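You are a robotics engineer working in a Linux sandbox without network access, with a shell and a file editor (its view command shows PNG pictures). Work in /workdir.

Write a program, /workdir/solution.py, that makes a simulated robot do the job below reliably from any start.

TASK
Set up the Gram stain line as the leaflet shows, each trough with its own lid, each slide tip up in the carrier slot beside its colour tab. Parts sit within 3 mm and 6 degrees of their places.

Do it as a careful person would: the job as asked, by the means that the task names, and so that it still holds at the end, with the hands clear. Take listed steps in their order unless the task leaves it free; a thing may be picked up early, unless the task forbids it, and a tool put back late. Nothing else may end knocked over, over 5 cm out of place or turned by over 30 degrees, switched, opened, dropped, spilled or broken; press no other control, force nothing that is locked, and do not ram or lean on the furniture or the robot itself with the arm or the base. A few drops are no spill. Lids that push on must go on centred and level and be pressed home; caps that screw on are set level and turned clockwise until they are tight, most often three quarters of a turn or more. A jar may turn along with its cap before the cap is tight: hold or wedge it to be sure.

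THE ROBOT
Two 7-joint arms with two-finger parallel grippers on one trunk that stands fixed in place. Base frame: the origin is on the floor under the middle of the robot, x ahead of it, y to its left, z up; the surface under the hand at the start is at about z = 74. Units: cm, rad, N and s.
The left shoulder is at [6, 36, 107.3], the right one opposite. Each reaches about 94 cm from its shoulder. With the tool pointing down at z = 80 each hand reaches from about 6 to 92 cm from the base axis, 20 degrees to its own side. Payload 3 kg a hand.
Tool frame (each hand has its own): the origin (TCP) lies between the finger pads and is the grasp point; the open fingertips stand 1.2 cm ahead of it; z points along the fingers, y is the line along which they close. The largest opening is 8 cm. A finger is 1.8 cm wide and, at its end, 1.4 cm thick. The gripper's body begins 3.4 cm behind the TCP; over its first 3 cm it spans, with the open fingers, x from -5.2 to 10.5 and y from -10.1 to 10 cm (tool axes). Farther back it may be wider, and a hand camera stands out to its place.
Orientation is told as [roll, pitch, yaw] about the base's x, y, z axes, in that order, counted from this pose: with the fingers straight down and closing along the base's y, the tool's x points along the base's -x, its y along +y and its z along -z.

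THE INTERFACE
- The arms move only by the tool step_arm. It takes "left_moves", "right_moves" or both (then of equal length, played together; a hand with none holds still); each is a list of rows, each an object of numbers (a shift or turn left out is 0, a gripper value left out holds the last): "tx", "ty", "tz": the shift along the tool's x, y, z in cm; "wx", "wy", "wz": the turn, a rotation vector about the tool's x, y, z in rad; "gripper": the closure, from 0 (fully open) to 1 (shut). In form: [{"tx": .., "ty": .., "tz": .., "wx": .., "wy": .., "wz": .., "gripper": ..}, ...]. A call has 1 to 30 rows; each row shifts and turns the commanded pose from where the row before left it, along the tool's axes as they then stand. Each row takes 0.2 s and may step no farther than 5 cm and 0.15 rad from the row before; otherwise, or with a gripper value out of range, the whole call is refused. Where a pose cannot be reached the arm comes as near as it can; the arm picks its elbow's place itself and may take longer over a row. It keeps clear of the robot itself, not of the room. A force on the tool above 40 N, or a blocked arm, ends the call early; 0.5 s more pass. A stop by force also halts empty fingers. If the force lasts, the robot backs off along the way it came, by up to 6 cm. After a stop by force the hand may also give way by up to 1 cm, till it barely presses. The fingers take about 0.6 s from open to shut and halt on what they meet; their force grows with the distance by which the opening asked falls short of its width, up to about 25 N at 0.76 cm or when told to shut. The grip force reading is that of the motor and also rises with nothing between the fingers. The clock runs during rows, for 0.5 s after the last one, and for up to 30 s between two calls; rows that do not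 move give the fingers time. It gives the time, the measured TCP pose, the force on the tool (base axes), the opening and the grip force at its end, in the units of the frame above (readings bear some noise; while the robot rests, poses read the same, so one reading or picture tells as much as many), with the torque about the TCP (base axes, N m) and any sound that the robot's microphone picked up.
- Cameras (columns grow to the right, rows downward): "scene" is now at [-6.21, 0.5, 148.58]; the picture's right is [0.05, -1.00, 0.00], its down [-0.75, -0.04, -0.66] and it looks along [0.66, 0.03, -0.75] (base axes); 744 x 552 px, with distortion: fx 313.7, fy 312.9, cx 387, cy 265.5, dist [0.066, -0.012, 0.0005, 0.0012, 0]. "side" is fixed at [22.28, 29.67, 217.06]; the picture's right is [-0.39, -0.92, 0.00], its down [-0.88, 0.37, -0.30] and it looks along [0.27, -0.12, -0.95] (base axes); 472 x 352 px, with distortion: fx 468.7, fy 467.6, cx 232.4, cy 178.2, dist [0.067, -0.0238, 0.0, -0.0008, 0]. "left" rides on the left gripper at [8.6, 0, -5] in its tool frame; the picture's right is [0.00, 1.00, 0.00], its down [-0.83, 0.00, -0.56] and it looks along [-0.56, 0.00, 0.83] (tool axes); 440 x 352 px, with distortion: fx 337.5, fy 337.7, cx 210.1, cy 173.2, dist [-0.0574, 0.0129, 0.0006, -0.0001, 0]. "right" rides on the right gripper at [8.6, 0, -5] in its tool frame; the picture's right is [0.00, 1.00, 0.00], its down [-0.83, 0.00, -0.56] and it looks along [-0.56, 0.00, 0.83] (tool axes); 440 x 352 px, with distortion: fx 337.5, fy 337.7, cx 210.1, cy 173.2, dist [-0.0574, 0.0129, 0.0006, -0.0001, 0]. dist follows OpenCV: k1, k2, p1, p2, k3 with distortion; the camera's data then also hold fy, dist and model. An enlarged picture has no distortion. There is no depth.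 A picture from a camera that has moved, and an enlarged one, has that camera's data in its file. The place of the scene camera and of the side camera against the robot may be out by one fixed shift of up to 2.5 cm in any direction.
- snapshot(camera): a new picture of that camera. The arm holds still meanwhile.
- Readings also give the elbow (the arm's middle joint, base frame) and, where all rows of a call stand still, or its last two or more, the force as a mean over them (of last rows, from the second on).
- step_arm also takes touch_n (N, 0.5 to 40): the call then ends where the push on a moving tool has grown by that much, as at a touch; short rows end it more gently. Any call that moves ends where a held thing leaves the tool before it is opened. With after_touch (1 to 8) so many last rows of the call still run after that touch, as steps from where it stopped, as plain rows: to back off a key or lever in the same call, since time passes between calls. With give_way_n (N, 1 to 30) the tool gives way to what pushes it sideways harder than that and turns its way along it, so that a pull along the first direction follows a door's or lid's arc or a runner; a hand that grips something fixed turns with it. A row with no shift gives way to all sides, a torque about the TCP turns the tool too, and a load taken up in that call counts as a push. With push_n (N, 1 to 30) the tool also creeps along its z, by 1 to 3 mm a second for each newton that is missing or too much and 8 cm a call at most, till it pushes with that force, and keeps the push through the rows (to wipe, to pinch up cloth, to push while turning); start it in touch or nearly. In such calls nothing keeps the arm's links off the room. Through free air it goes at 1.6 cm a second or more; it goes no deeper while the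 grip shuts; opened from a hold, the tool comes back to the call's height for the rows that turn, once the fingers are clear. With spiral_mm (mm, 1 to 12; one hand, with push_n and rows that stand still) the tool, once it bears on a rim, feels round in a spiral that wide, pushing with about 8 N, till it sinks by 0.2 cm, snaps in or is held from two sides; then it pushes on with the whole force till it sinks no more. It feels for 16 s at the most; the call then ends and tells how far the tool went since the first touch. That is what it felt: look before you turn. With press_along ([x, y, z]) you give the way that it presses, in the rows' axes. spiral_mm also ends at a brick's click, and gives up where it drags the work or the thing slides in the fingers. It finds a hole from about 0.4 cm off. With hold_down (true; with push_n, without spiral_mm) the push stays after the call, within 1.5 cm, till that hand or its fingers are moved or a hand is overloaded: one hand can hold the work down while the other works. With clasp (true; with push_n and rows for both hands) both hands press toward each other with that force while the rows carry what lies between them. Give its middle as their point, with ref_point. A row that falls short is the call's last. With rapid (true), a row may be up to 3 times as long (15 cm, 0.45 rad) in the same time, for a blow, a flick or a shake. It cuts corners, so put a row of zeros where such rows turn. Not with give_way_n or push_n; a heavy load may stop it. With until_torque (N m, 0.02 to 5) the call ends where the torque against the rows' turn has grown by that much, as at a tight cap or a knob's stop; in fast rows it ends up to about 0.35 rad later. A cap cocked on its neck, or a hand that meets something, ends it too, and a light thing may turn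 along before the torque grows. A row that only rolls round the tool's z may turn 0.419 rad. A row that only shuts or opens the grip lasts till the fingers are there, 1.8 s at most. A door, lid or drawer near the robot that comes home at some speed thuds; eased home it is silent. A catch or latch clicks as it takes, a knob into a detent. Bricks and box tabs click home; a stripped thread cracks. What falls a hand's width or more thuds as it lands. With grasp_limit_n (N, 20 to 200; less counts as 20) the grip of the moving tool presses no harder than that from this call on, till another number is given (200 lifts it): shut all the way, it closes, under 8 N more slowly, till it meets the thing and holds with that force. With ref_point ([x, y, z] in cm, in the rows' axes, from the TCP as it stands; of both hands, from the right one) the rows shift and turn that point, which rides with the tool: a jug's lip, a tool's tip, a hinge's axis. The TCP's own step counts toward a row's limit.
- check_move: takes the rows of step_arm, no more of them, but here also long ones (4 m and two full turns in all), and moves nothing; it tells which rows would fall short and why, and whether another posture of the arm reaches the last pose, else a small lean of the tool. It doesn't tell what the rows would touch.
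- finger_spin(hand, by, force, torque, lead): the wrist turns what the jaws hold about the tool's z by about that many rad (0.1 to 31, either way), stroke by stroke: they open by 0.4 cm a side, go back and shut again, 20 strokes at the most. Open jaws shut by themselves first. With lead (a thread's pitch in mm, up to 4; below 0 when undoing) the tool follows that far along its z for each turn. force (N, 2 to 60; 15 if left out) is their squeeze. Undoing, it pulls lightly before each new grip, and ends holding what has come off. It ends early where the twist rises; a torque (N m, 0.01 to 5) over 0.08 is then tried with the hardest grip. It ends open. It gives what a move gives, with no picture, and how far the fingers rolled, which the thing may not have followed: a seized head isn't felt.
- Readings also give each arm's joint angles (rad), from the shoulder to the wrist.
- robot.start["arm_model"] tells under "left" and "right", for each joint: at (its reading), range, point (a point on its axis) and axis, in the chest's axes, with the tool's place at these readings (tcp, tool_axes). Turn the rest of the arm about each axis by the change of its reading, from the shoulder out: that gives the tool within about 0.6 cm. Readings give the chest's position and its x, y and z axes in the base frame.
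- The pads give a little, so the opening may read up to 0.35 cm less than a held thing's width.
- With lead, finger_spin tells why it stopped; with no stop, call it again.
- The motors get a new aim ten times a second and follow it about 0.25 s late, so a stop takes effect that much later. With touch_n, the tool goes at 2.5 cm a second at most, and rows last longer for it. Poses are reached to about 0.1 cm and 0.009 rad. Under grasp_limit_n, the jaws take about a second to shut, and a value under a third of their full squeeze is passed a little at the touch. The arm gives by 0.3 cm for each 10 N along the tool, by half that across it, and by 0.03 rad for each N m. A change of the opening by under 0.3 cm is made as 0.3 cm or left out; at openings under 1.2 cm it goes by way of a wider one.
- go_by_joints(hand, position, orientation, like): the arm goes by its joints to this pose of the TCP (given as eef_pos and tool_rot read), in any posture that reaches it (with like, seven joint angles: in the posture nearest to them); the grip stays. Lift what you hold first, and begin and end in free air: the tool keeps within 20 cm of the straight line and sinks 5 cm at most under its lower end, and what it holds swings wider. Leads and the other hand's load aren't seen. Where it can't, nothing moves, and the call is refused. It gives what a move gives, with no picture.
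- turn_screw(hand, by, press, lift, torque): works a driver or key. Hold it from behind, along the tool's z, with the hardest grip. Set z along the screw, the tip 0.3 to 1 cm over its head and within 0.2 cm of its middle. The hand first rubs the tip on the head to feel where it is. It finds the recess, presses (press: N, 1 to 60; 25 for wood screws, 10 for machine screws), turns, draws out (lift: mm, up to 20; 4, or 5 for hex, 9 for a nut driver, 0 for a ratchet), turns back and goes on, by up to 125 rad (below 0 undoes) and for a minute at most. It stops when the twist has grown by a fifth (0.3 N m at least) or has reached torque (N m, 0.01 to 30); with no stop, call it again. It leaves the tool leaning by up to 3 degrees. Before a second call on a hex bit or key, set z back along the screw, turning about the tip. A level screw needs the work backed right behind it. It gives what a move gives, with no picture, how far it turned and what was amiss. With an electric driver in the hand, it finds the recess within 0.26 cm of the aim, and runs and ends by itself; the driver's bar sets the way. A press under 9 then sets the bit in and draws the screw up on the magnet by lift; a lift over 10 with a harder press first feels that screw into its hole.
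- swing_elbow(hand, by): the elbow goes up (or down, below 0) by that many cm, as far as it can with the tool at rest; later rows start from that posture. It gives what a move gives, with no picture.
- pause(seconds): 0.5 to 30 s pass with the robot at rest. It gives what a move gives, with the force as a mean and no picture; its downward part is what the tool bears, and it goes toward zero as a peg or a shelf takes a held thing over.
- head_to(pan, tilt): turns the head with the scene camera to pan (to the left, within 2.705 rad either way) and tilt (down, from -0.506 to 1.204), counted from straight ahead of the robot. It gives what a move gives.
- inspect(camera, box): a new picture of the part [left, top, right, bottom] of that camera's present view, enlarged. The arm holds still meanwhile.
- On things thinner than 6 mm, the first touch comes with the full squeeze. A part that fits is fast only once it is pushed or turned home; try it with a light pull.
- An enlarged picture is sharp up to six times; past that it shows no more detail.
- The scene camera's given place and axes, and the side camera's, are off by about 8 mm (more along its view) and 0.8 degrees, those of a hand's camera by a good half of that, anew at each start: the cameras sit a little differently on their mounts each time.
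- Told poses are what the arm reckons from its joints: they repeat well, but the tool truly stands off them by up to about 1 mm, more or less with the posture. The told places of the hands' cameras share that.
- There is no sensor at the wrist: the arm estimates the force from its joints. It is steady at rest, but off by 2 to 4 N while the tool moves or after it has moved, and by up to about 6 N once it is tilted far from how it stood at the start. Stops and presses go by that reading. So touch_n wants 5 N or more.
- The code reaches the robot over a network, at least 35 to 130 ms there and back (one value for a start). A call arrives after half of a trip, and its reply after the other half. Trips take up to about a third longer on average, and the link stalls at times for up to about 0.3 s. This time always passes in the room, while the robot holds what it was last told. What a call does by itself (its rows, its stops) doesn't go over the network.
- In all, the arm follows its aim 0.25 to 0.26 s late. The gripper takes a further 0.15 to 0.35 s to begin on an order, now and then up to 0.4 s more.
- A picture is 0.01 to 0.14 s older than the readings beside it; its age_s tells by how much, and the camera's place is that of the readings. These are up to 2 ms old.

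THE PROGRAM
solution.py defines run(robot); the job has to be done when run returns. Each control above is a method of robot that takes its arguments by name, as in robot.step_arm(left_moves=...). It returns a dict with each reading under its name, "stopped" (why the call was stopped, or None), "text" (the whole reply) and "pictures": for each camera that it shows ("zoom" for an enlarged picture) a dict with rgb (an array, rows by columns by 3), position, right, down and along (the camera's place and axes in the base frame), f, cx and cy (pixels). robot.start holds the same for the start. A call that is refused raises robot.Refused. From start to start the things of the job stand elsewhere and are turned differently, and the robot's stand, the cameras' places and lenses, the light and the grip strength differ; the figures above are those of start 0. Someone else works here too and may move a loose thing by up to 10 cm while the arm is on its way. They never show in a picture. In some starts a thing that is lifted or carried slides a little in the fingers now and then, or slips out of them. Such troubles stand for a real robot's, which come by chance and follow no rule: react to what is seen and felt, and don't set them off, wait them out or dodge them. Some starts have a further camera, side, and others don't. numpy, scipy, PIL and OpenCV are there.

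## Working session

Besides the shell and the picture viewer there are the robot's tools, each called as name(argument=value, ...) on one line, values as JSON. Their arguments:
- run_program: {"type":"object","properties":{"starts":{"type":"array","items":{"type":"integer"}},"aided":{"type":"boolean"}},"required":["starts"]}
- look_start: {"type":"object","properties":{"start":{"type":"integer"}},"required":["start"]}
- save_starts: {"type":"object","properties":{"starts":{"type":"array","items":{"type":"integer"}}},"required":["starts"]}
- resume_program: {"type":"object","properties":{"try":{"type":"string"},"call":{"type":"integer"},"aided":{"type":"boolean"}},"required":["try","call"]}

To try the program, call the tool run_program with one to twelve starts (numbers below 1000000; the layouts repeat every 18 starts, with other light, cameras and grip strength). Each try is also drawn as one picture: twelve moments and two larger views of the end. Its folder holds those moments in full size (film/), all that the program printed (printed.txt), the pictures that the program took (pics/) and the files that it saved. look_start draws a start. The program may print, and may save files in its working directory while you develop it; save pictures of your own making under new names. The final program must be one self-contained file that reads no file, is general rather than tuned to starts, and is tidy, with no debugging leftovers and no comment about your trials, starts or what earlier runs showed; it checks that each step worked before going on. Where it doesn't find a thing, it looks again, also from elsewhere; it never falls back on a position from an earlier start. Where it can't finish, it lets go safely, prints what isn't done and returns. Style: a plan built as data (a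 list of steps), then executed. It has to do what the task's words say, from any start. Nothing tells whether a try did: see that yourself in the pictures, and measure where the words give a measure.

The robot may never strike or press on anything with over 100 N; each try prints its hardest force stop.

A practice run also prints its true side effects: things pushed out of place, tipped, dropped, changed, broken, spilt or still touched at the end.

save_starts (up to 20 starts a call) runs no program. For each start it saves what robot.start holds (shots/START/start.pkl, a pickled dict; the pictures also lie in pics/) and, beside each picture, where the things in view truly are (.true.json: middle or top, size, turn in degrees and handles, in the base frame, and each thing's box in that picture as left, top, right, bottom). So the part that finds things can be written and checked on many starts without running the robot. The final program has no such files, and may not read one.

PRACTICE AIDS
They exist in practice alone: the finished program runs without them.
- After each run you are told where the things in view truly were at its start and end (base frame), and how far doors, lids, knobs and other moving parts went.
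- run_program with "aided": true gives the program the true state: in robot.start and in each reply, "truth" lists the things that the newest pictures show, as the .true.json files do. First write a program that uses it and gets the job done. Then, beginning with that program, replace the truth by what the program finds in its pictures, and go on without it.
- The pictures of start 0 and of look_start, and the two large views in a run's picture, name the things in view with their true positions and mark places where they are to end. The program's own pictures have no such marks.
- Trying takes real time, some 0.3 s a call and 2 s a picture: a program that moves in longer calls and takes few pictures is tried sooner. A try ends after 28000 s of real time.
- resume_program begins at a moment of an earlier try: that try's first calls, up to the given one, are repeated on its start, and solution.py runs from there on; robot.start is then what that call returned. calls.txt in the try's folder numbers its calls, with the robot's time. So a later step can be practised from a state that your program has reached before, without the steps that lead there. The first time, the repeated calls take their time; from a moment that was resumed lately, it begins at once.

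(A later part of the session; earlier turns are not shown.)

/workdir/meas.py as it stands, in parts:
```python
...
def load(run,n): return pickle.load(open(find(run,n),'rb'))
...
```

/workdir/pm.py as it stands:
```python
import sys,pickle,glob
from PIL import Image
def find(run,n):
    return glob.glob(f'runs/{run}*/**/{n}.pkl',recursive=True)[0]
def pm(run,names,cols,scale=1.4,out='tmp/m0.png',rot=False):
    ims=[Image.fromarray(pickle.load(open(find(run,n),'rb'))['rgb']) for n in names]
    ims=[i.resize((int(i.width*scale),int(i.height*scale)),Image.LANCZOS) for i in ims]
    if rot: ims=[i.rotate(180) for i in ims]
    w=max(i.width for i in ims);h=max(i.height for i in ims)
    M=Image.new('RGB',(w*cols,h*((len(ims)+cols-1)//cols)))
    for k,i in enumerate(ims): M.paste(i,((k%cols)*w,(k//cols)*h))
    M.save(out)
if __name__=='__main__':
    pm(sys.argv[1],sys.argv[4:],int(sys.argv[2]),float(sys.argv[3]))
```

```bash
cd /workdir; ls; ls src runs tmp; head -c 5000 runs/006_start0/printed.txt
```

```text
dev.py
lib0.py
meas.py
mont.py
pics
pm.py
runs
shots
solution.py
src
start0
tmp
runs:
002_start0
003_start0
004_start0
005_start0
006_start0

src:
a_head.py
b_shapes.py
c_vision.py

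tmp:
cal.pkl
calR.pkl
col.py
dims.py
dims2.py
m0.png
m1.png
m2.png
rackfit.py
{'stopped': None, 'text': 'every row is in reach', 'every row is in reach': '', 'pictures': {}}
{'stopped': None, 'text': 'right hand would fall short: row 3, 4, 5 (row 3: the arm is stretched; short by 2.1 cm and 0.0 rad; another posture of the arm reaches the last pose)', 'right hand would fall short': 'row 3, 4, 5 (row 3: the arm is stretched; short by 2.1 cm and 0.0 rad; another posture of the arm reaches the last pose)', 'pictures': {}}
{'stopped': None, 'text': 'right hand would fall short: row 1 (row 1: the arm would meet the other arm; short by 13.8 cm and 0.0 rad; no clear posture reaches the last pose from here)', 'right hand would fall short': 'row 1 (row 1: the arm would meet the other arm; short by 13.8 cm and 0.0 rad; no clear posture reaches the last pose from here)', 'pictures': {}}
go left [ 32  50 104] -> [32.02, 49.98, 103.92] [-0.002, -0.002, 0.0] None [0.1, -1.4, 0.5] 8.0 0.0 clock 2.8
go right [60 -5 95] -> [59.96, -5.03, 95.0] [-0.003, 0.004, 0.002] None [-0.3, -1.1, -0.9] 8.0 0.0 clock 4.6
{'tz': 1.0} [-0.048 -0.062  0.006] [0.0001 0.0005 0.0009] [0.1  0.05 0.03] [-0.002, 0.002, 0.002] [0.5, -1.2, -0.1]
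{'tz': 1.0} [-0.005 -0.029  0.029] [0.0004 0.0001 0.0011] [ 0.06  0.04 -0.01] [0.0, 0.0, 0.002] [0.5, -1.6, -0.3]
{'tz': 1.0} [-0.017 -0.038  0.017] [0.0003 0.0004 0.0011] [0.04 0.05 0.06] [0.0, 0.0, 0.002] [-0.2, -1.3, -0.8]
{'tz': 0.0} [-0.026 -0.04   0.018] [0.0003 0.0003 0.0011] [0.06 0.05 0.04] [0.0, 0.0, 0.002] [-0.1, -1.3, -1.1]
{'tz': 0.0} [-0.027 -0.04   0.019] [0.0003 0.0002 0.001 ] [0.06 0.05 0.04] [0.0, 0.0, 0.002] [-0.1, -1.3, -1.1]
{'tx': 0.1} [-0.025 -0.039  0.029] [0.0006 0.0001 0.001 ] [0.07 0.02 0.03] [0.0, 0.0, 0.002] [0.4, -1.0, -1.6]
{'ty': 0.1} [-0.036 -0.027  0.04 ] [ 0.0003 -0.      0.0013] [0.06 0.02 0.04] [0.0, 0.0, 0.002] [0.2, -1.1, -1.3]
{'tx': -0.1} [-0.017 -0.021  0.037] [0.0002 0.0004 0.001 ] [0.05 0.02 0.04] [0.0, 0.0, 0.002] [-0.5, -1.4, -0.7]
{'ty': -0.1} [-0.014 -0.021  0.042] [ 0.0004 -0.0002  0.0008] [0.04 0.02 0.02] [0.0, 0.0, 0.002] [-0.6, -1.8, -0.8]
{'tz': 2.0} [-0.018 -0.062 -0.045] [0.0007 0.0006 0.0017] [0.07 0.05 0.09] [0.0, 0.0, 0.002] [-0.1, -0.5, -0.4]
{'tz': -2.0} [-0.056 -0.087  0.01 ] [0.0003 0.     0.0014] [0.06 0.01 0.01] [-0.002, 0.0, 0.002] [0.2, -0.7, -0.3]
{'tz': 2.0} [-0.039 -0.029 -0.015] [0.0006 0.0006 0.001 ] [0.09 0.02 0.09] [0.0, 0.0, 0.002] [1.1, -0.3, 0.5]
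{'tz': -2.0} [-0.073 -0.047 -0.036] [ 0.0007 -0.0004  0.0012] [ 0.09  0.02 -0.03] [-0.002, 0.0, 0.002] [0.7, -1.2, -1.3]
{'ty': 4.0} [ 0.013 -0.2   -0.014] [0.0005 0.0004 0.0008] [ 0.02  0.07 -0.01] [-0.002, 0.002, 0.002] [0.8, -0.6, -0.7]
{'tz': 2.0} [ 0.023 -0.07  -0.001] [0.0003 0.0002 0.001 ] [0.06 0.03 0.  ] [-0.002, 0.0, 0.002] [0.2, -1.6, -0.5]
{'ty': -4.0} [-0.046  0.093 -0.022] [0.0005 0.0003 0.0011] [0.07 0.01 0.01] [0.0, 0.0, 0.002] [1.6, -0.4, -0.1]
{'tz': -2.0} [-0.056 -0.021 -0.052] [0.0004 0.0003 0.0009] [0.07 0.05 0.02] [0.0, 0.0, 0.002] [1.3, -1.1, -0.3]
go right [ 32 -50 104] -> [31.82, -49.94, 103.89] [0.004, -0.002, 0.003] None [1.2, -0.2, -0.4] 8.0 0.0 clock 26.2
clock: 27.7
left_eef_pos: [32.02, 49.99, 103.96]
left_tool_rot: [0.0, 0.0, 0.0]
left_force: [-1.2, 0.1, 1.0]
left_mean force: [-1.16, 0.12, 1.11]
left_moment: [0.05, -0.03, 0.11]
left_opening: 8.0
left_grip_force: 0.0
left_joint angles: [-0.215, -0.834, -0.276, 2.854, -0.227, 1.114, -0.3]
left_elbow: [-12.2, 34.31, 134.39]
right_eef_pos: [31.85, -49.96, 103.92]
right_tool_rot: [0.0, 0.001, 0.002]
right_force: [1.4, 0.1, -0.3]
right_mean force: [1.43, 0.13, -0.29]
right_moment: [-0.1, 0.2, -0.21]
right_opening: 8.0
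right_grip_force: 0.1
right_joint angles: [-0.236, -0.836, -0.257, 2.857, -0.213, 1.114, -0.316]
right_elbow: [-12.09, -33.78, 134.41]
right joints allow a turn about the tool's z of: [3.491, -4.014]
chest position: [-0.01, 0.02, 107.32]
chest axes: [[1.0, 0.0, 0.0], [0.0, 1.0, 0.0], [0.0, 0.0, 1.0]]
head pan, tilt: [0.049, 0.845]
```

```bash
cd /workdir; cat src/a_head.py src/b_shapes.py src/c_vision.py; cat dev.py
```

```text
"""Sets up the Gram stain line: troughs, lids, drip pan, carrier and slides, in the leaflet's order.

Lengths are in cm, angles in rad, and poses are 4 x 4 matrices. Every part is found by fitting the
outline of its shape to a picture. The rack serves as the target that calibrates the cameras.
"""
import itertools
from collections import namedtuple

import cv2
import numpy as np
from scipy.spatial.transform import Rotation


# ---------------------------------------------------------------- poses

def pose(shift=(0, 0, 0), turn=(0, 0, 0)):
    """The pose with this position and this rotation vector."""
    result = np.eye(4)
    result[:3, :3] = cv2.Rodrigues(np.array(turn, float))[0]
    result[:3, 3] = shift
    return result


def flat(x, y, z, yaw=0.0):
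    return pose((x, y, z), (0, 0, yaw))


def nudge(six):
    return pose(six[:3], six[3:6])


def inv(frame):
    result = np.eye(4)
    result[:3, :3] = frame[:3, :3].T
    result[:3, 3] = -frame[:3, :3].T @ frame[:3, 3]
    return result


def apply(frame, points):
    return np.asarray(points, float) @ frame[:3, :3].T + frame[:3, 3]


def turn_of(frame):
    return Rotation.from_matrix(frame[:3, :3]).as_rotvec()


def yaw_of(frame):
    return float(np.arctan2(frame[1, 0], frame[0, 0]))


def tilt_of(frame):
    return float(np.arccos(np.clip(frame[2, 2], -1, 1)))


def wrap(angle, period=2 * np.pi):
    return (angle + period / 2) % period - period / 2


def raised(frame, height):
    return pose((0, 0, height)) @ frame


def unit(vectors):
    return vectors / (np.linalg.norm(vectors, axis=-1, keepdims=True) + 1e-12)


def ramp(values, zero, one):
    return np.clip((values - zero) / (one - zero), 0, 1)


def span(half, step):
    count = int(round(half / step))
    return np.arange(-count, count + 1) * step


# ---------------------------------------------------------------- shapes

Block = namedtuple("Block", "low high colour upright_radius level_radius", defaults=(None, 0.0, 0.0))


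def block(length, width, bottom, top, colour=None, x=0.0, y=0.0, radii=(0.0, 0.0)):
    return Block(np.array([x - length / 2, y - width / 2, bottom]),
                 np.array([x + length / 2, y + width / 2, top]), colour, *radii)


class Shape:
    """A thing made of blocks, with points strung along the edges of the blocks that have a colour."""

    def __init__(self, blocks, spacing=0.25):
        self.blocks = blocks
        self.lows = np.array([b.low for b in blocks])
        self.highs = np.array([b.high for b in blocks])
        self.colours = np.array([b.colour or "" for b in blocks])
        rows = []
        for index, b in enumerate(blocks):
            for axis, ends in itertools.product(range(3), itertools.product((-1, 1), repeat=2)):
                trim = max(b.upright_radius, 0.15)
                length = b.high[axis] - b.low[axis] - 2 * trim
                if b.colour is None or length < 0.3:
                    continue
                normals = np.delete(np.eye(3), axis, 0) * np.array(ends)[:, None]
                middle = (b.low + b.high) / 2 + normals.sum(0) * (b.high - b.low) / 2
                radius = b.upright_radius if axis == 2 else b.level_radius
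                count = int(np.ceil(length / spacing))
                for offset in ((np.arange(count) + 0.5) / count - 0.5) * length:
                    rows.append((middle + offset * np.eye(3)[axis], np.eye(3)[axis], *normals, radius, index))
        if rows:
            self.points, self.alongs, self.firsts, self.seconds, self.radii, self.owners = map(np.array, zip(*rows))

    def cast(self, eye, targets, grow=0.0):
        """For the rays from the eye through the targets: how far on (1 = the target) they first hit, and what."""
        rays = (targets - eye)[:, None, :] + 1e-9
        near, far = (self.lows - grow - eye) / rays, (self.highs + grow - eye) / rays
        enter, leave = np.minimum(near, far).max(2), np.maximum(near, far).min(2)
        enter = np.where((enter < leave) & (enter > 0), enter, np.inf)
        return enter.min(1), enter.argmin(1)


# ---------------------------------------------------------------- seeing

# Hue (degrees), its tolerance and the least saturation, once the bench has been balanced to grey.
HUES = {"red": (1, 11, 0.4), "brown": (27, 13, 0.3), "purple": (270, 28, 0.25), "teal": (188, 22, 0.25),
        "green": (135, 32, 0.3), "pink": (331, 20, 0.2), "blue": (225, 20, 0.3), "yellow": (47, 11, 0.4),
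        "orange": (22, 11, 0.45)}
# Brightness and two colour differences, the latter weighted up because shading leaves them alone.
CONTRAST_AXES = np.array([[0.33, 0.34, 0.33], [1.2, 0, -1.2], [0.8, -1.6, 0.8]], np.float32)

Outline = namedtuple("Outline", "points alongs outwards colours")


def likeness(rgb, colour):
    """How well balanced pixels (the bench is 1, 1, 1) agree with a colour, from 0 to 1."""
    high, low, light = rgb.max(-1), rgb.min(-1), rgb.mean(-1)
    saturation = (high - low) / (high + 0.06)
    if colour == "black":
        return ramp(light, 0.68, 0.45) * ramp(high - low, 0.22, 0.12)
    warmth = (rgb[..., 0] - rgb[..., 2]) / (light + 0.06)
    if colour == "white":
        return ramp(warmth, 0.015, 0.06) * ramp(saturation, 0.3, 0.2) * ramp(light, 0.35, 0.55)
    if colour == "glass":
        return ramp(light, 0.3, 0.45)
    hue = cv2.cvtColor(rgb.reshape(-1, 1, 3), cv2.COLOR_RGB2HSV)[:, 0, 0].reshape(light.shape)
    middle, tolerance, least = HUES[colour]
    off = np.abs(wrap(hue - middle, 360))
    return ramp(off, 1.4 * tolerance, 0.8 * tolerance) * ramp(saturation, 0.6 * least, least)


def contrast(first, second):
    """The difference between two colours, as a share of their brightness."""
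    return np.linalg.norm((first - second) @ CONTRAST_AXES.T, axis=-1) / ((first + second).mean(-1) / 2 + 0.25)


class View:
    """A picture, balanced so that the bench is grey, and the camera that took it."""

    def __init__(self, picture, correction, bench_colour):
        self.told = np.eye(4)
        axes = np.column_stack([picture["right"], picture["down"], picture["along"]])
        self.told[:3, :3] = Rotation.from_matrix(axes).as_matrix()
        self.told[:3, 3] = picture["position"]
        self.pose = self.told @ correction
        self.focal = np.array([picture["f"], picture.get("fy", picture["f"])])
        self.centre = np.array([picture["cx"], picture["cy"]])
        self.distortion = np.array(picture.get("dist", np.zeros(5)), float)
        self.rgb = (picture["rgb"] / np.asarray(bench_colour)).astype(np.float32)
        self.size = np.array(self.rgb.shape[1::-1])
        self.blockers = []
        self.cache = {}

    def project(self, points, frame=None):
        """The pixels of points given in the base frame, or in `frame` as seen from the camera."""
        seen = apply(inv(self.pose) if frame is None else frame, points)
        plane = np.clip(seen[..., :2] / np.maximum(seen[..., 2:], 1e-3), -2, 2)
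        x, y = plane[..., 0], plane[..., 1]
        k1, k2, p1, p2, k3 = self.distortion
        r = np.minimum(x * x + y * y, 2.5)
        gain = 1 + r * (k1 + r * (k2 + r * k3))
        bent = [x * gain + 2 * p1 * x * y + p2 * (r + 2 * x * x), y * gain + p1 * (r + 2 * y * y) + 2 * p2 * x * y]
        return np.stack(bent, -1) * self.focal + self.centre

    def contains(self, pixels, border=3):
        return ((pixels >= border) & (pixels <= self.size - 1 - border)).all(-1)

    def pixel_size(self, point):
        return float(np.linalg.norm(point - self.pose[:3, 3]) / self.focal[0])

    def layer(self, blur, colour=None):
        """The blurred picture, or its likeness to a colour."""
        key = (round(blur, 1), colour)
        if key not in self.cache:
            self.cache[key] = (likeness(self.layer(blur), colour).astype(np.float32) if colour
                               else cv2.GaussianBlur(self.rgb, (0, 0), key[0]))
        return self.cache[key]

    def sample(self, pixels, blur, colour=None):
        image = self.layer(blur, colour)
        spots = np.asarray(pixels, np.float32).reshape(-1, 2)
        padded = np.resize(spots, (len(spots) // 1024 + 1, 1024, 2))
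        values = cv2.remap(image, padded, None, cv2.INTER_LINEAR, borderMode=cv2.BORDER_REPLICATE)
        return values.reshape((-1,) + image.shape[2:])[:len(spots)].reshape(pixels.shape[:-1] + image.shape[2:])

    def hidden(self, points):
        """Which points lie behind the things that are known to stand in the way."""
        result = np.zeros(len(points), bool)
        for shape, place, grow in self.blockers:
            local = inv(place)
            result |= shape.cast(apply(local, self.pose[:3, 3]), apply(local, points), grow)[0] < 0.995
        return result


def outline(view, shape, place):
    """The points of a shape's edges at which its colour ends in this view, in the shape's frame."""
    eye = apply(inv(place), view.pose[:3, 3])
    rays = unit(shape.points - eye)
    keep = np.flatnonzero((rays * shape.firsts).sum(1) * (rays * shape.seconds).sum(1) < 0)
    corners, alongs, radii = shape.points[keep], shape.alongs[keep], shape.radii[keep, None]
    away = shape.firsts[keep] + shape.seconds[keep]
    outwards = unit(np.cross(alongs, rays[keep]))
    outwards *= np.sign((outwards * away).sum(1, keepdims=True))
    colours = shape.colours[shape.owners[keep]]
    reach, struck = shape.cast(eye, corners + outwards * max(0.04, 2 * view.pixel_size(place[:3, 3])))
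    covered = shape.cast(eye, corners, -0.01)[0] < 0.995
    merged = np.isfinite(reach) & (shape.colours[struck] == colours)
    points = corners + radii * (outwards - away)
    world = apply(place, points)
    shown = ~covered & ~merged & view.contains(view.project(world)) & ~view.hidden(world)
    return Outline(points[shown], alongs[shown], outwards[shown], colours[shown])


def edge_normals(view, line, seen):
    """The pixels of an outline and the unit vectors in the picture that point out of it."""
    pixels = view.project(line.points, seen)
    along = unit(view.project(line.points + 0.02 * line.alongs, seen) - pixels)
    normals = along[:, ::-1] * [1, -1]
    outward = view.project(line.points + 0.02 * line.outwards, seen) - pixels
    return pixels, normals * np.where((normals * outward).sum(1) < 0, -1, 1)[:, None]


def plausibility(view, colours, inner, outer, blur):
    """How far the pixels on the two sides of an edge suit the colour that should end there."""
    result = np.zeros(inner.shape[:-1], np.float32)
    for colour in set(colours):
        own = colours == colour
        doubt = {"white": 0.5, "glass": 0.0}.get(colour, 0.85)
        result[own] = ((0.1 + 0.9 * view.sample(inner[own], blur, colour))
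                       * (1 - doubt * view.sample(outer[own], blur, colour)))
    return result


def rate(view, shape, place, trials, slack, most=120):
    """Rates trial poses near `place` from 0 to 1, by the edges found within `slack` pixels of their outline."""
    line = outline(view, shape, place)
    if len(line.points) < 8:
        return np.zeros(len(trials))
    line = Outline(*(field[::len(line.points) // most + 1] for field in line))
    camera = inv(view.pose)
    normals = edge_normals(view, line, camera @ place)[1][:, None, :]
    moved = np.einsum("tij,nj->nti", trials[:, :3, :3], line.points) + trials[:, :3, 3]
    pixels = view.project(moved, camera)
    inner, outer, blur = pixels - slack * normals, pixels + slack * normals, max(0.8, 0.45 * slack)
    step = contrast(view.sample(inner, blur), view.sample(outer, blur))
    clear = np.where(np.isin(line.colours, ("white", "glass")), 0.08, 0.35)[:, None]
    evidence = step / (step + 0.3 * clear) * plausibility(view, line.colours, inner, outer, blur)
    return (evidence * view.contains(pixels, 0)).mean(0)


def find_edges(view, line, seen, reach):
    """Looks across an outline for the true edge: its pixels, the normals and a weight for each."""
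    pixels, normals = edge_normals(view, line, seen)
    offsets = span(reach + 1, 0.5)
    across = pixels[:, None] + offsets[:, None] * normals[:, None]
    lengthwise = span(3, 1)[:, None] * (normals[:, ::-1] * [1, -1])[:, None]
    profile = view.sample(across[:, :, None] + lengthwise[:, None], 0.6).mean(2)
    change = np.linalg.norm((profile[:, 2:] - profile[:, :-2]) @ CONTRAST_AXES.T, axis=-1)
    strength = change / (profile.mean((1, 2))[:, None] + 0.25)
    spots, offsets = across[:, 2:-2], offsets[2:-2]
    before, here, after = strength[:, :-2], strength[:, 1:-1], strength[:, 2:]
    suits = plausibility(view, line.colours, spots - 2.2 * normals[:, None], spots + 2.2 * normals[:, None], 0.8)
    merit = (here > before) * (here >= after) * np.sqrt(here) * suits * np.exp(-0.5 * (offsets / reach) ** 2)
    best = (np.arange(len(pixels)), merit.argmax(1))
    fraction = 0.5 * (after[best] - before[best]) / np.maximum(2 * here[best] - after[best] - before[best], 1e-6)
    found = pixels + (offsets[best[1]] + 0.5 * np.clip(fraction, -0.5, 0.5))[:, None] * normals
    weights = ramp(here[best], 0.008, 0.03) * ramp(suits[best], 0.03, 0.3) * (merit[best] > 0)
    return found, normals, weights * view.contains(found)


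def fit(sights, spread, reaches=(5, 3, 2)):
    """Finds the parameters that lay outlines on edges.

    A sight is (view, shape, locate); locate(parameters) gives the poses of the camera and of the shape.
    The parameters are expected within `spread` of zero. Returns them, and for each sight the share of
    its outline that lies on an edge.
    """
    spread = np.asarray(spread, float)
    free = np.flatnonzero(spread)
    values = np.zeros(len(spread))

    def misses(parameters):
        parts = []
        for (view, _, locate), (line, found, normals, _) in zip(sights, matches):
            camera, place = locate(parameters)
            parts.append(((view.project(line.points, inv(camera) @ place) - found) * normals).sum(1))
        return parts

    for reach in reaches:
        matches = []
        for view, shape, locate in sights:
            camera, place = locate(values)
            line = outline(view, shape, view.pose @ inv(camera) @ place)
            edges = (find_edges(view, line, inv(camera) @ place, reach) if len(line.points)
                     else (np.zeros((0, 2)), np.zeros((0, 2)), np.zeros(0)))
            matches.append((line, *edges))
        trust = np.concatenate([match[3] for match in matches])
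        for scale in (0.5 * reach, 0.35 * reach, 0.25 * reach, 0.25 * reach):
            miss = np.concatenate(misses(values))
            slopes = np.column_stack([(np.concatenate(misses(values + 1e-4 * np.eye(len(spread))[k])) - miss) / 1e-4
                                      for k in free])
            weighted = slopes.T * (0.5 * trust / (1 + (miss / scale) ** 2))
            stiffness = 1 / spread[free] ** 2
            values[free] -= np.linalg.solve(weighted @ slopes + np.diag(stiffness),
                                            weighted @ miss + stiffness * values[free])
    shares = [float((match[3] * (np.abs(miss) < 1.3)).sum() / max(len(miss), 20))
              for match, miss in zip(matches, misses(values))]
    return values, shares


"""offline helpers"""
import glob,pickle,json,os,sys,time
import numpy as np
from PIL import Image, ImageDraw
def source(parts=None):
    return ''.join(open(f).read() for f in sorted(glob.glob('/workdir/src/*.py')) if parts is None or os.path.basename(f)[0] in parts)
def draw(view,items,scale=2,gain=1.0,flip=False,crop=None):
    """items: (shape, place[, colour])"""
    g=draw.ns
    im=np.clip(view.rgb*150,0,255); im=(255*(im/255)**(1/gain)).astype(np.uint8)
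    I=Image.fromarray(im).resize((im.shape[1]*scale,im.shape[0]*scale),Image.BICUBIC); d=ImageDraw.Draw(I)
    for it in items:
        line=g['outline'](view,it[0],it[1])
        if len(line.points)==0: continue
        px=(view.project(g['apply'](it[1],line.points))+0.5)*scale-0.5
        for u,v in px: d.ellipse([u-.8,v-.8,u+.8,v+.8],fill=it[2] if len(it)>2 else (0,255,0))
    if crop: I=I.crop([c*scale for c in crop])
    return I.rotate(180) if flip else I
def cat(ims,out='/workdir/tmp/m0.png',cols=None):
    cols=cols or len(ims); w=max(i.width for i in ims);h=max(i.height for i in ims)
    M=Image.new('RGB',(w*cols,h*((len(ims)+cols-1)//cols)))
    for k,i in enumerate(ims): M.paste(i,((k%cols)*w,(k//cols)*h))
    M.save(out)
def load(run,n): return pickle.load(open(glob.glob(f'/workdir/runs/{run}*/{n}.pkl')[0],'rb'))
def setup(ns,parts=None):
    exec(compile(source(parts),'src','exec'),ns); draw.ns=ns
np.set_printoptions(precision=3,suppress=True,linewidth=160)
def fitdims(ns,views,build,d0,dsig,locate,xsig,reaches,x0=None,verbose=True):
    """joint fit of dims and pose parameters; locate(x,view)->(camera,place)"""
    outline,find_edges,inv=ns['outline'],ns['find_edges'],ns['inv']
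    d=np.array(d0,float); x=np.zeros(len(xsig)) if x0 is None else np.array(x0,float); dsig=np.array(dsig,float); xsig=np.array(xsig,float)
    fd=np.flatnonzero(dsig); fx=np.flatnonzero(xsig)
    for reach in reaches:
        sh=build(d); shs=[build(d+1e-6*np.eye(len(d))[k]) for k in fd]
        J=[];r=[];w=[];per=[]
        for v in views:
            cam,pl=locate(x,v); v.pose=cam
            line=outline(v,sh,pl); seen=inv(cam)@pl
            if len(line.points)==0: continue
            found,n,wt=find_edges(v,line,seen,reach)
            res=lambda P,s: ((v.project(P,s)-found)*n).sum(1)
            r0=res(line.points,seen); cols=[]
            for s2 in shs:
                l2=outline(v,s2,pl)
                cols.append((res(l2.points,seen)-r0)/1e-6 if len(l2.points)==len(r0) else 0*r0)
            for k in fx:
                c2,p2=locate(x+1e-6*np.eye(len(x))[k],v); cols.append((res(line.points,inv(c2)@p2)-r0)/1e-6)
            Jv=np.column_stack(cols); Jv[np.abs(Jv)>3000]=0
            J.append(Jv); r.append(r0); w.append(wt); per.append((np.median(np.abs(r0[wt>0.3])) if (wt>0.3).any() else 9))
        J=np.vstack(J); r=np.concatenate(r); w=np.concatenate(w)
        st=1/np.r_[dsig[fd],xsig[fx]]**2; cur=np.r_[(d-d0)[fd],x[fx]]; dl=np.zeros(len(st))
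        for sc in (.5*reach,.35*reach,.25*reach,.25*reach):
            W=w/(1+((r+J@dl)/sc)**2); H=(J.T*W)@J+np.diag(st)
            dl=-np.linalg.solve(H,(J.T*W)@r+st*cur)
        d[fd]+=dl[:len(fd)]; x[fx]+=dl[len(fd):]
    if verbose: print('dims',d,'\n sd ',np.sqrt(np.diag(np.linalg.inv(H)))[:len(fd)],'\n x',x,'\n med',np.array(per))
    for v in views: v.pose=locate(x,v)[0]
    return d,x
```

```bash
cd /workdir; cat solution.py; cat tmp/rackfit.py; cat meas.py; python -c "
import pickle,numpy as np
from PIL import Image
for n in ['s0','s1','s2']:
    p=pickle.load(open(f'runs/006_start0/{n}.pkl','rb')); print(n,{k:(v if k!='rgb' else v.shape) for k,v in p.items()})
    Image.fromarray(p['rgb']).save(f'tmp/{n}.png')
"
```

```text
import numpy as np, time, pickle
from scipy.spatial.transform import Rotation as Rot
R0=np.diag([-1.,1,-1])
def rpy(r=0,p=0,y=0): return Rot.from_euler('xyz',[r,p,y]).as_matrix()@R0
class B:
    def __init__(s,robot):
        s.r=robot; s.last=robot.start
        s.cmd={h:s.pose(h) for h in('left','right')}
    def pose(s,h): return np.array(s.last[h+'_eef_pos'],float),rpy(*s.last[h+'_tool_rot'])
    def rows(s,h,p,R,step=4.0,ang=0.14):
        p0,Ra=s.pose(h); p=np.array(p,float)
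        w=Rot.from_matrix(Ra.T@R).as_rotvec()
        n=int(max(1,np.ceil(np.linalg.norm(p-p0)/step),np.ceil(np.linalg.norm(w)/ang)))
        out=[]
        for i in range(n):
            Ri=Ra@Rot.from_rotvec(w*i/n).as_matrix()
            t=Ri.T@(p-p0)/n
            out.append(dict(tx=t[0],ty=t[1],tz=t[2],wx=w[0]/n,wy=w[1]/n,wz=w[2]/n))
        return [{k:float(v) for k,v in r.items()} for r in out]
    def go(s,h,p,R,**kw):
        rows=s.rows(h,p,R,kw.pop('step',4.0))
        for i in range(0,len(rows),30):
            t=time.time()
            s.last=s.r.step_arm(**{h+'_moves':rows[i:i+30]},**kw)
            print('go',h,np.round(p,2),'->',s.last[h+'_eef_pos'],s.last[h+'_tool_rot'],s.last['stopped'],s.last[h+'_force'],s.last[h+'_opening'],s.last[h+'_grip_force'],'clock',s.last['clock'])
        s.cmd[h]=(np.array(p,float),R)
        return s.last
    def look(s,h,target,dist,yaw=0,pitch=0,roll=0):
        R=rpy(roll,pitch,yaw)
        a=R@np.array([-0.5625,0,0.8268]); c=np.array(target)-a*dist
        return s.go(h,c-R@np.array([8.6,0,-5]),R)
    def grip(s,h,w,**kw):
        s.last=s.r.step_arm(**{h+'_moves':[dict(gripper=1-w/8)]},**kw)
        print('grip',w,s.last[h+'_opening'],s.last[h+'_grip_force'],s.last['clock'])
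    def snap(s,cam,name,box=None):
        r=s.r.inspect(camera=cam,box=box) if box else s.r.snapshot(camera=cam)
        p=dict(r['pictures']['zoom' if box else cam])
        p['tool']={h:s.pose(h) for h in('left','right')}; p['cam']=cam
        p['last']={k:v for k,v in s.last.items() if k not in('pictures','text')}
        pickle.dump(p,open(name+'.pkl','wb'))
        return p
def run(robot):
    b=B(robot)
    for rows in ([dict(tx=-10.),dict(tz=15.)],[dict(tx=-10.),dict(tz=15.),dict(tx=-30.),dict(tx=30.,wz=3.),dict(wz=2.)],[dict(ty=45.)]):
        r=robot.check_move(right_moves=rows); print({k:v for k,v in r.items()})
    b.go('left',[32,50,104],rpy())
    b.go('right',[60,-5,95],rpy())
    seq=[dict(tz=1.)]*3+[dict(tz=0.)]*2+[dict(tx=.1),dict(ty=.1),dict(tx=-.1),dict(ty=-.1)]+[dict(tz=2.),dict(tz=-2.)]*2+[dict(ty=4.),dict(tz=2.),dict(ty=-4.),dict(tz=-2.)]
    c=np.zeros(3)
    for m in seq:
        b.last=robot.step_arm(right_moves=[m]); c+=[-m.get('tx',0),m.get('ty',0),-m.get('tz',0)]
        p=robot.snapshot(camera='right')['pictures']['right']
        Rc=np.array([p['right'],p['down'],p['along']]).T; M=np.array([[0,1,0],[-.8271,0,-.562],[-.562,0,.8271]]).T
        R=Rc@M.T; t=p['position']-R@[8.615,0,-5]
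        print(m,np.round(t-c-[60,-5,95],3),np.round(Rot.from_matrix(R@R0.T).as_rotvec(),4),np.round(np.array(b.last['right_eef_pos'])-t,2),b.last['right_tool_rot'],b.last['right_force'])
    b.go('right',[32,-50,104],rpy())
    b.snap('scene','s0')
    b.snap('scene','s1',[290,110,470,244])
    b.snap('scene','s2',[310,200,430,289])
    r=robot.step_arm(right_moves=[dict(tx=0.),dict(tx=0.),dict(tx=0.)]); print(r['text'])
import sys; sys.path.insert(0,'/workdir')
from dev import *
setup(globals(),'abc')
from scipy.optimize import minimize
def rack(d,spacing=0.8):
    L,W,li,wi,h,ch,cw,pitch,ty,th,tl,tw=d
    bl=[]
    for k in range(5):
        y=(2-k)*pitch
        for lo,hi,a,b in((0,h-ch,li,wi),(h-ch,h,li+2*cw,wi+2*cw)):
            for s in(-1,1):
                bl.append(block(L,(W-b)/2,lo,hi,'black',y=y+s*(W+b)/4))
                bl.append(block((L-a)/2,W,lo,hi,'black',x=s*(L+a)/4,y=y))
    bl.append(block(tl,tw,0,th,'black',y=ty))
    return Shape(bl,spacing)
d0=np.array([11.8,5.8,11.0,5.0,1.01,0.3,0.12,7.6,-20.2,1.0,9.4,3.2])
views=[View(load('004',f'L{k}'),np.eye(4),(150,160,158)) for k in range(8)]
fing=Shape([block(2.6,3.2,-3.4,1.3,y=s*5.3) for s in(-1,1)])
MOUNT=np.eye(4); MOUNT[:3,:3]=np.array([[0,1,0],[-.8271,0,-.562],[-.562,0,.8271]]).T; MOUNT[:3,3]=[8.615,0,-5]
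for v in views: v.blockers=[(fing,v.told@inv(MOUNT),0.3)]
R0=flat(60.1,10,74.4); C0=np.eye(4)

R0=flat(60.28,10.1,74.4)
loc=lambda x,v:(v.told@nudge(x[:6]),R0@flat(*x[6:10]))
d,x=fitdims(globals(),views,rack,d0,[.2,.2,.2,.2,.3,0,0,.2,.5,.5,.3,.3],loc,[.5,.5,.5,.01,.01,.01,1,1,.5,.02],(7,5,4,3,2,2),[0,-.14,-.4,-.012,.011,.004,0,0,0,0])
sh=rack(d); R=loc(x,views[0])[1]; print(R[:3,3])
cat([draw(views[k],[(sh,R)],2,1.5,True) for k in(3,6)],cols=2)
pickle.dump((nudge(x[:6]),R),open('/workdir/tmp/cal.pkl','wb'))
import numpy as np, cv2, pickle
from pm import find
from PIL import Image, ImageDraw
def load(run,n): return pickle.load(open(find(run,n),'rb'))
def proj(p,P):
    R=np.array([p['right'],p['down'],p['along']]); q=(P-np.array(p['position']))@R.T
    x=q[...,0]/q[...,2]; y=q[...,1]/q[...,2]
    if 'dist' in p:
        k1,k2,p1,p2,k3=p['dist']; r=x*x+y*y; g=1+r*(k1+r*(k2+r*k3))
        x,y=x*g+2*p1*x*y+p2*(r+2*x*x), y*g+p1*(r+2*y*y)+2*p2*x*y
    return np.stack([p['f']*x+p['cx'],p.get('fy',p['f'])*y+p['cy']],-1)
def rect(p,o,eu,ev,ur,vr,s=40,gain=1,step=1):
    us=np.arange(ur[0],ur[1],np.sign(ur[1]-ur[0])/s); vs=np.arange(vr[0],vr[1],np.sign(vr[1]-vr[0])/s)
    U,V=np.meshgrid(us,vs); P=np.array(o)+U[...,None]*np.array(eu)+V[...,None]*np.array(ev)
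    uv=proj(p,P).astype(np.float32)
    im=cv2.remap(p['rgb'],uv[...,0],uv[...,1],cv2.INTER_CUBIC)
    im=(255*(im/255.)**(1/gain)).astype(np.uint8)
    I=Image.fromarray(im); d=ImageDraw.Draw(I)
    for u in range(int(np.ceil(min(ur))),int(max(ur))+1,step):
        a=abs(u-ur[0])*s; d.text((a+2,0),str(u),fill='yellow'); d.line([a,0,a,12],fill='red')
        for v in range(int(np.ceil(min(vr))),int(max(vr))+1,step):
            b=abs(v-vr[0])*s; d.ellipse([a-1,b-1,a+1,b+1],fill='red')
    for v in range(int(np.ceil(min(vr))),int(max(vr))+1,step):
        b=abs(v-vr[0])*s; d.text((0,b),str(v),fill='yellow')
    return I
def cat(ims,out,cols=None):
    cols=cols or len(ims); w=max(i.width for i in ims);h=max(i.height for i in ims)
    M=Image.new('RGB',(w*cols,h*((len(ims)+cols-1)//cols)))
    for k,i in enumerate(ims): M.paste(i,((k%cols)*w,(k//cols)*h))
    M.save(out)
s0 {'position': array([ -6.23,   0.5 , 148.58]), 'right': array([ 4.910e-02, -9.988e-01, -1.000e-04]), 'down': array([-0.7471, -0.0367, -0.6637]), 'along': array([ 0.6629,  0.0326, -0.748 ]), 'f': 313.7, 'cx': 387.0, 'cy': 265.5, 'fy': 312.9, 'dist': array([ 0.066 , -0.012 ,  0.0005,  0.0012,  0.    ]), 'model': 'radial', 'age_s': 0.037, 'rgb': (552, 744, 3), 'tool': {'left': (array([ 32.01,  49.98, 103.96]), array([[-1.,  0.,  0.],
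       [ 0.,  1.,  0.],
       [ 0.,  0., -1.]])), 'right': (array([ 31.82, -49.94, 103.89]), array([[-0.9999935 , -0.00300797,  0.00198797],
       [-0.00299999,  0.99998748,  0.00400597],
       [-0.002     ,  0.00399998, -0.99999   ]]))}, 'cam': 'scene', 'last': {'stopped': None, 'clock': 26.2, 'left_eef_pos': [32.01, 49.98, 103.96], 'left_tool_rot': [0.0, 0.0, 0.0], 'left_force': [-1.1, 0.5, 1.1], 'left_moment': [0.03, -0.04, 0.16], 'left_opening': 8.0, 'left_grip_force': 0.0, 'left_joint angles': [-0.215, -0.836, -0.276, 2.854, -0.227, 1.114, -0.3], 'left_elbow': [-12.2, 34.31, 134.39], 'right_eef_pos': [31.82, -49.94, 103.89], 'right_tool_rot': [0.004, -0.002, 0.003], 'right_force': [1.2, -0.2, -0.4], 'right_moment': [-0.02, 0.19, -0.14], 'right_opening': 8.0, 'right_grip_force': 0.0, 'right_joint angles': [-0.234, -0.84, -0.26, 2.861, -0.211, 1.112, -0.319], 'right_elbow': [-12.2, -33.79, 134.29], "right joints allow a turn about the tool's z of": [3.491, -4.014], 'chest position': [-0.0, 0.02, 107.32], 'chest axes': [[1.0, -0.0001, -0.0001], [0.0001, 1.0, 0.0], [0.0001, 0.0, 1.0]], 'head pan, tilt': [0.049, 0.845]}}
s1 {'position': array([ -6.2 ,   0.51, 148.58]), 'right': array([ 0.0492, -0.9988,  0.    ]), 'down': array([-0.7472, -0.0368, -0.6635]), 'along': array([ 0.6627,  0.0326, -0.7482]), 'f': 1303.6, 'cx': 400.9, 'cy': 639.5, 'age_s': 0.024, 'rgb': (552, 744, 3), 'tool': {'left': (array([ 32.01,  49.98, 103.96]), array([[-1.,  0.,  0.],
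       [ 0.,  1.,  0.],
       [ 0.,  0., -1.]])), 'right': (array([ 31.82, -49.94, 103.89]), array([[-0.9999935 , -0.00300797,  0.00198797],
       [-0.00299999,  0.99998748,  0.00400597],
       [-0.002     ,  0.00399998, -0.99999   ]]))}, 'cam': 'scene', 'last': {'stopped': None, 'clock': 26.2, 'left_eef_pos': [32.01, 49.98, 103.96], 'left_tool_rot': [0.0, 0.0, 0.0], 'left_force': [-1.1, 0.5, 1.1], 'left_moment': [0.03, -0.04, 0.16], 'left_opening': 8.0, 'left_grip_force': 0.0, 'left_joint angles': [-0.215, -0.836, -0.276, 2.854, -0.227, 1.114, -0.3], 'left_elbow': [-12.2, 34.31, 134.39], 'right_eef_pos': [31.82, -49.94, 103.89], 'right_tool_rot': [0.004, -0.002, 0.003], 'right_force': [1.2, -0.2, -0.4], 'right_moment': [-0.02, 0.19, -0.14], 'right_opening': 8.0, 'right_grip_force': 0.0, 'right_joint angles': [-0.234, -0.84, -0.26, 2.861, -0.211, 1.112, -0.319], 'right_elbow': [-12.2, -33.79, 134.29], "right joints allow a turn about the tool's z of": [3.491, -4.014], 'chest position': [-0.0, 0.02, 107.32], 'chest axes': [[1.0, -0.0001, -0.0001], [0.0001, 1.0, 0.0], [0.0001, 0.0, 1.0]], 'head pan, tilt': [0.049, 0.845]}}
s2 {'position': array([ -6.22,   0.5 , 148.58]), 'right': array([ 0.0492, -0.9988,  0.    ]), 'down': array([-0.7472, -0.0368, -0.6636]), 'along': array([ 0.6628,  0.0327, -0.7481]), 'f': 1943.5, 'cx': 476.8, 'cy': 405.7, 'age_s': 0.044, 'rgb': (552, 744, 3), 'tool': {'left': (array([ 32.01,  49.98, 103.96]), array([[-1.,  0.,  0.],
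       [ 0.,  1.,  0.],
       [ 0.,  0., -1.]])), 'right': (array([ 31.82, -49.94, 103.89]), array([[-0.9999935 , -0.00300797,  0.00198797],
       [-0.00299999,  0.99998748,  0.00400597],
       [-0.002     ,  0.00399998, -0.99999   ]]))}, 'cam': 'scene', 'last': {'stopped': None, 'clock': 26.2, 'left_eef_pos': [32.01, 49.98, 103.96], 'left_tool_rot': [0.0, 0.0, 0.0], 'left_force': [-1.1, 0.5, 1.1], 'left_moment': [0.03, -0.04, 0.16], 'left_opening': 8.0, 'left_grip_force': 0.0, 'left_joint angles': [-0.215, -0.836, -0.276, 2.854, -0.227, 1.114, -0.3], 'left_elbow': [-12.2, 34.31, 134.39], 'right_eef_pos': [31.82, -49.94, 103.89], 'right_tool_rot': [0.004, -0.002, 0.003], 'right_force': [1.2, -0.2, -0.4], 'right_moment': [-0.02, 0.19, -0.14], 'right_opening': 8.0, 'right_grip_force': 0.0, 'right_joint angles': [-0.234, -0.84, -0.26, 2.861, -0.211, 1.112, -0.319], 'right_elbow': [-12.2, -33.79, 134.29], "right joints allow a turn about the tool's z of": [3.491, -4.014], 'chest position': [-0.0, 0.02, 107.32], 'chest axes': [[1.0, -0.0001, -0.0001], [0.0001, 1.0, 0.0], [0.0001, 0.0, 1.0]], 'head pan, tilt': [0.049, 0.845]}}
```

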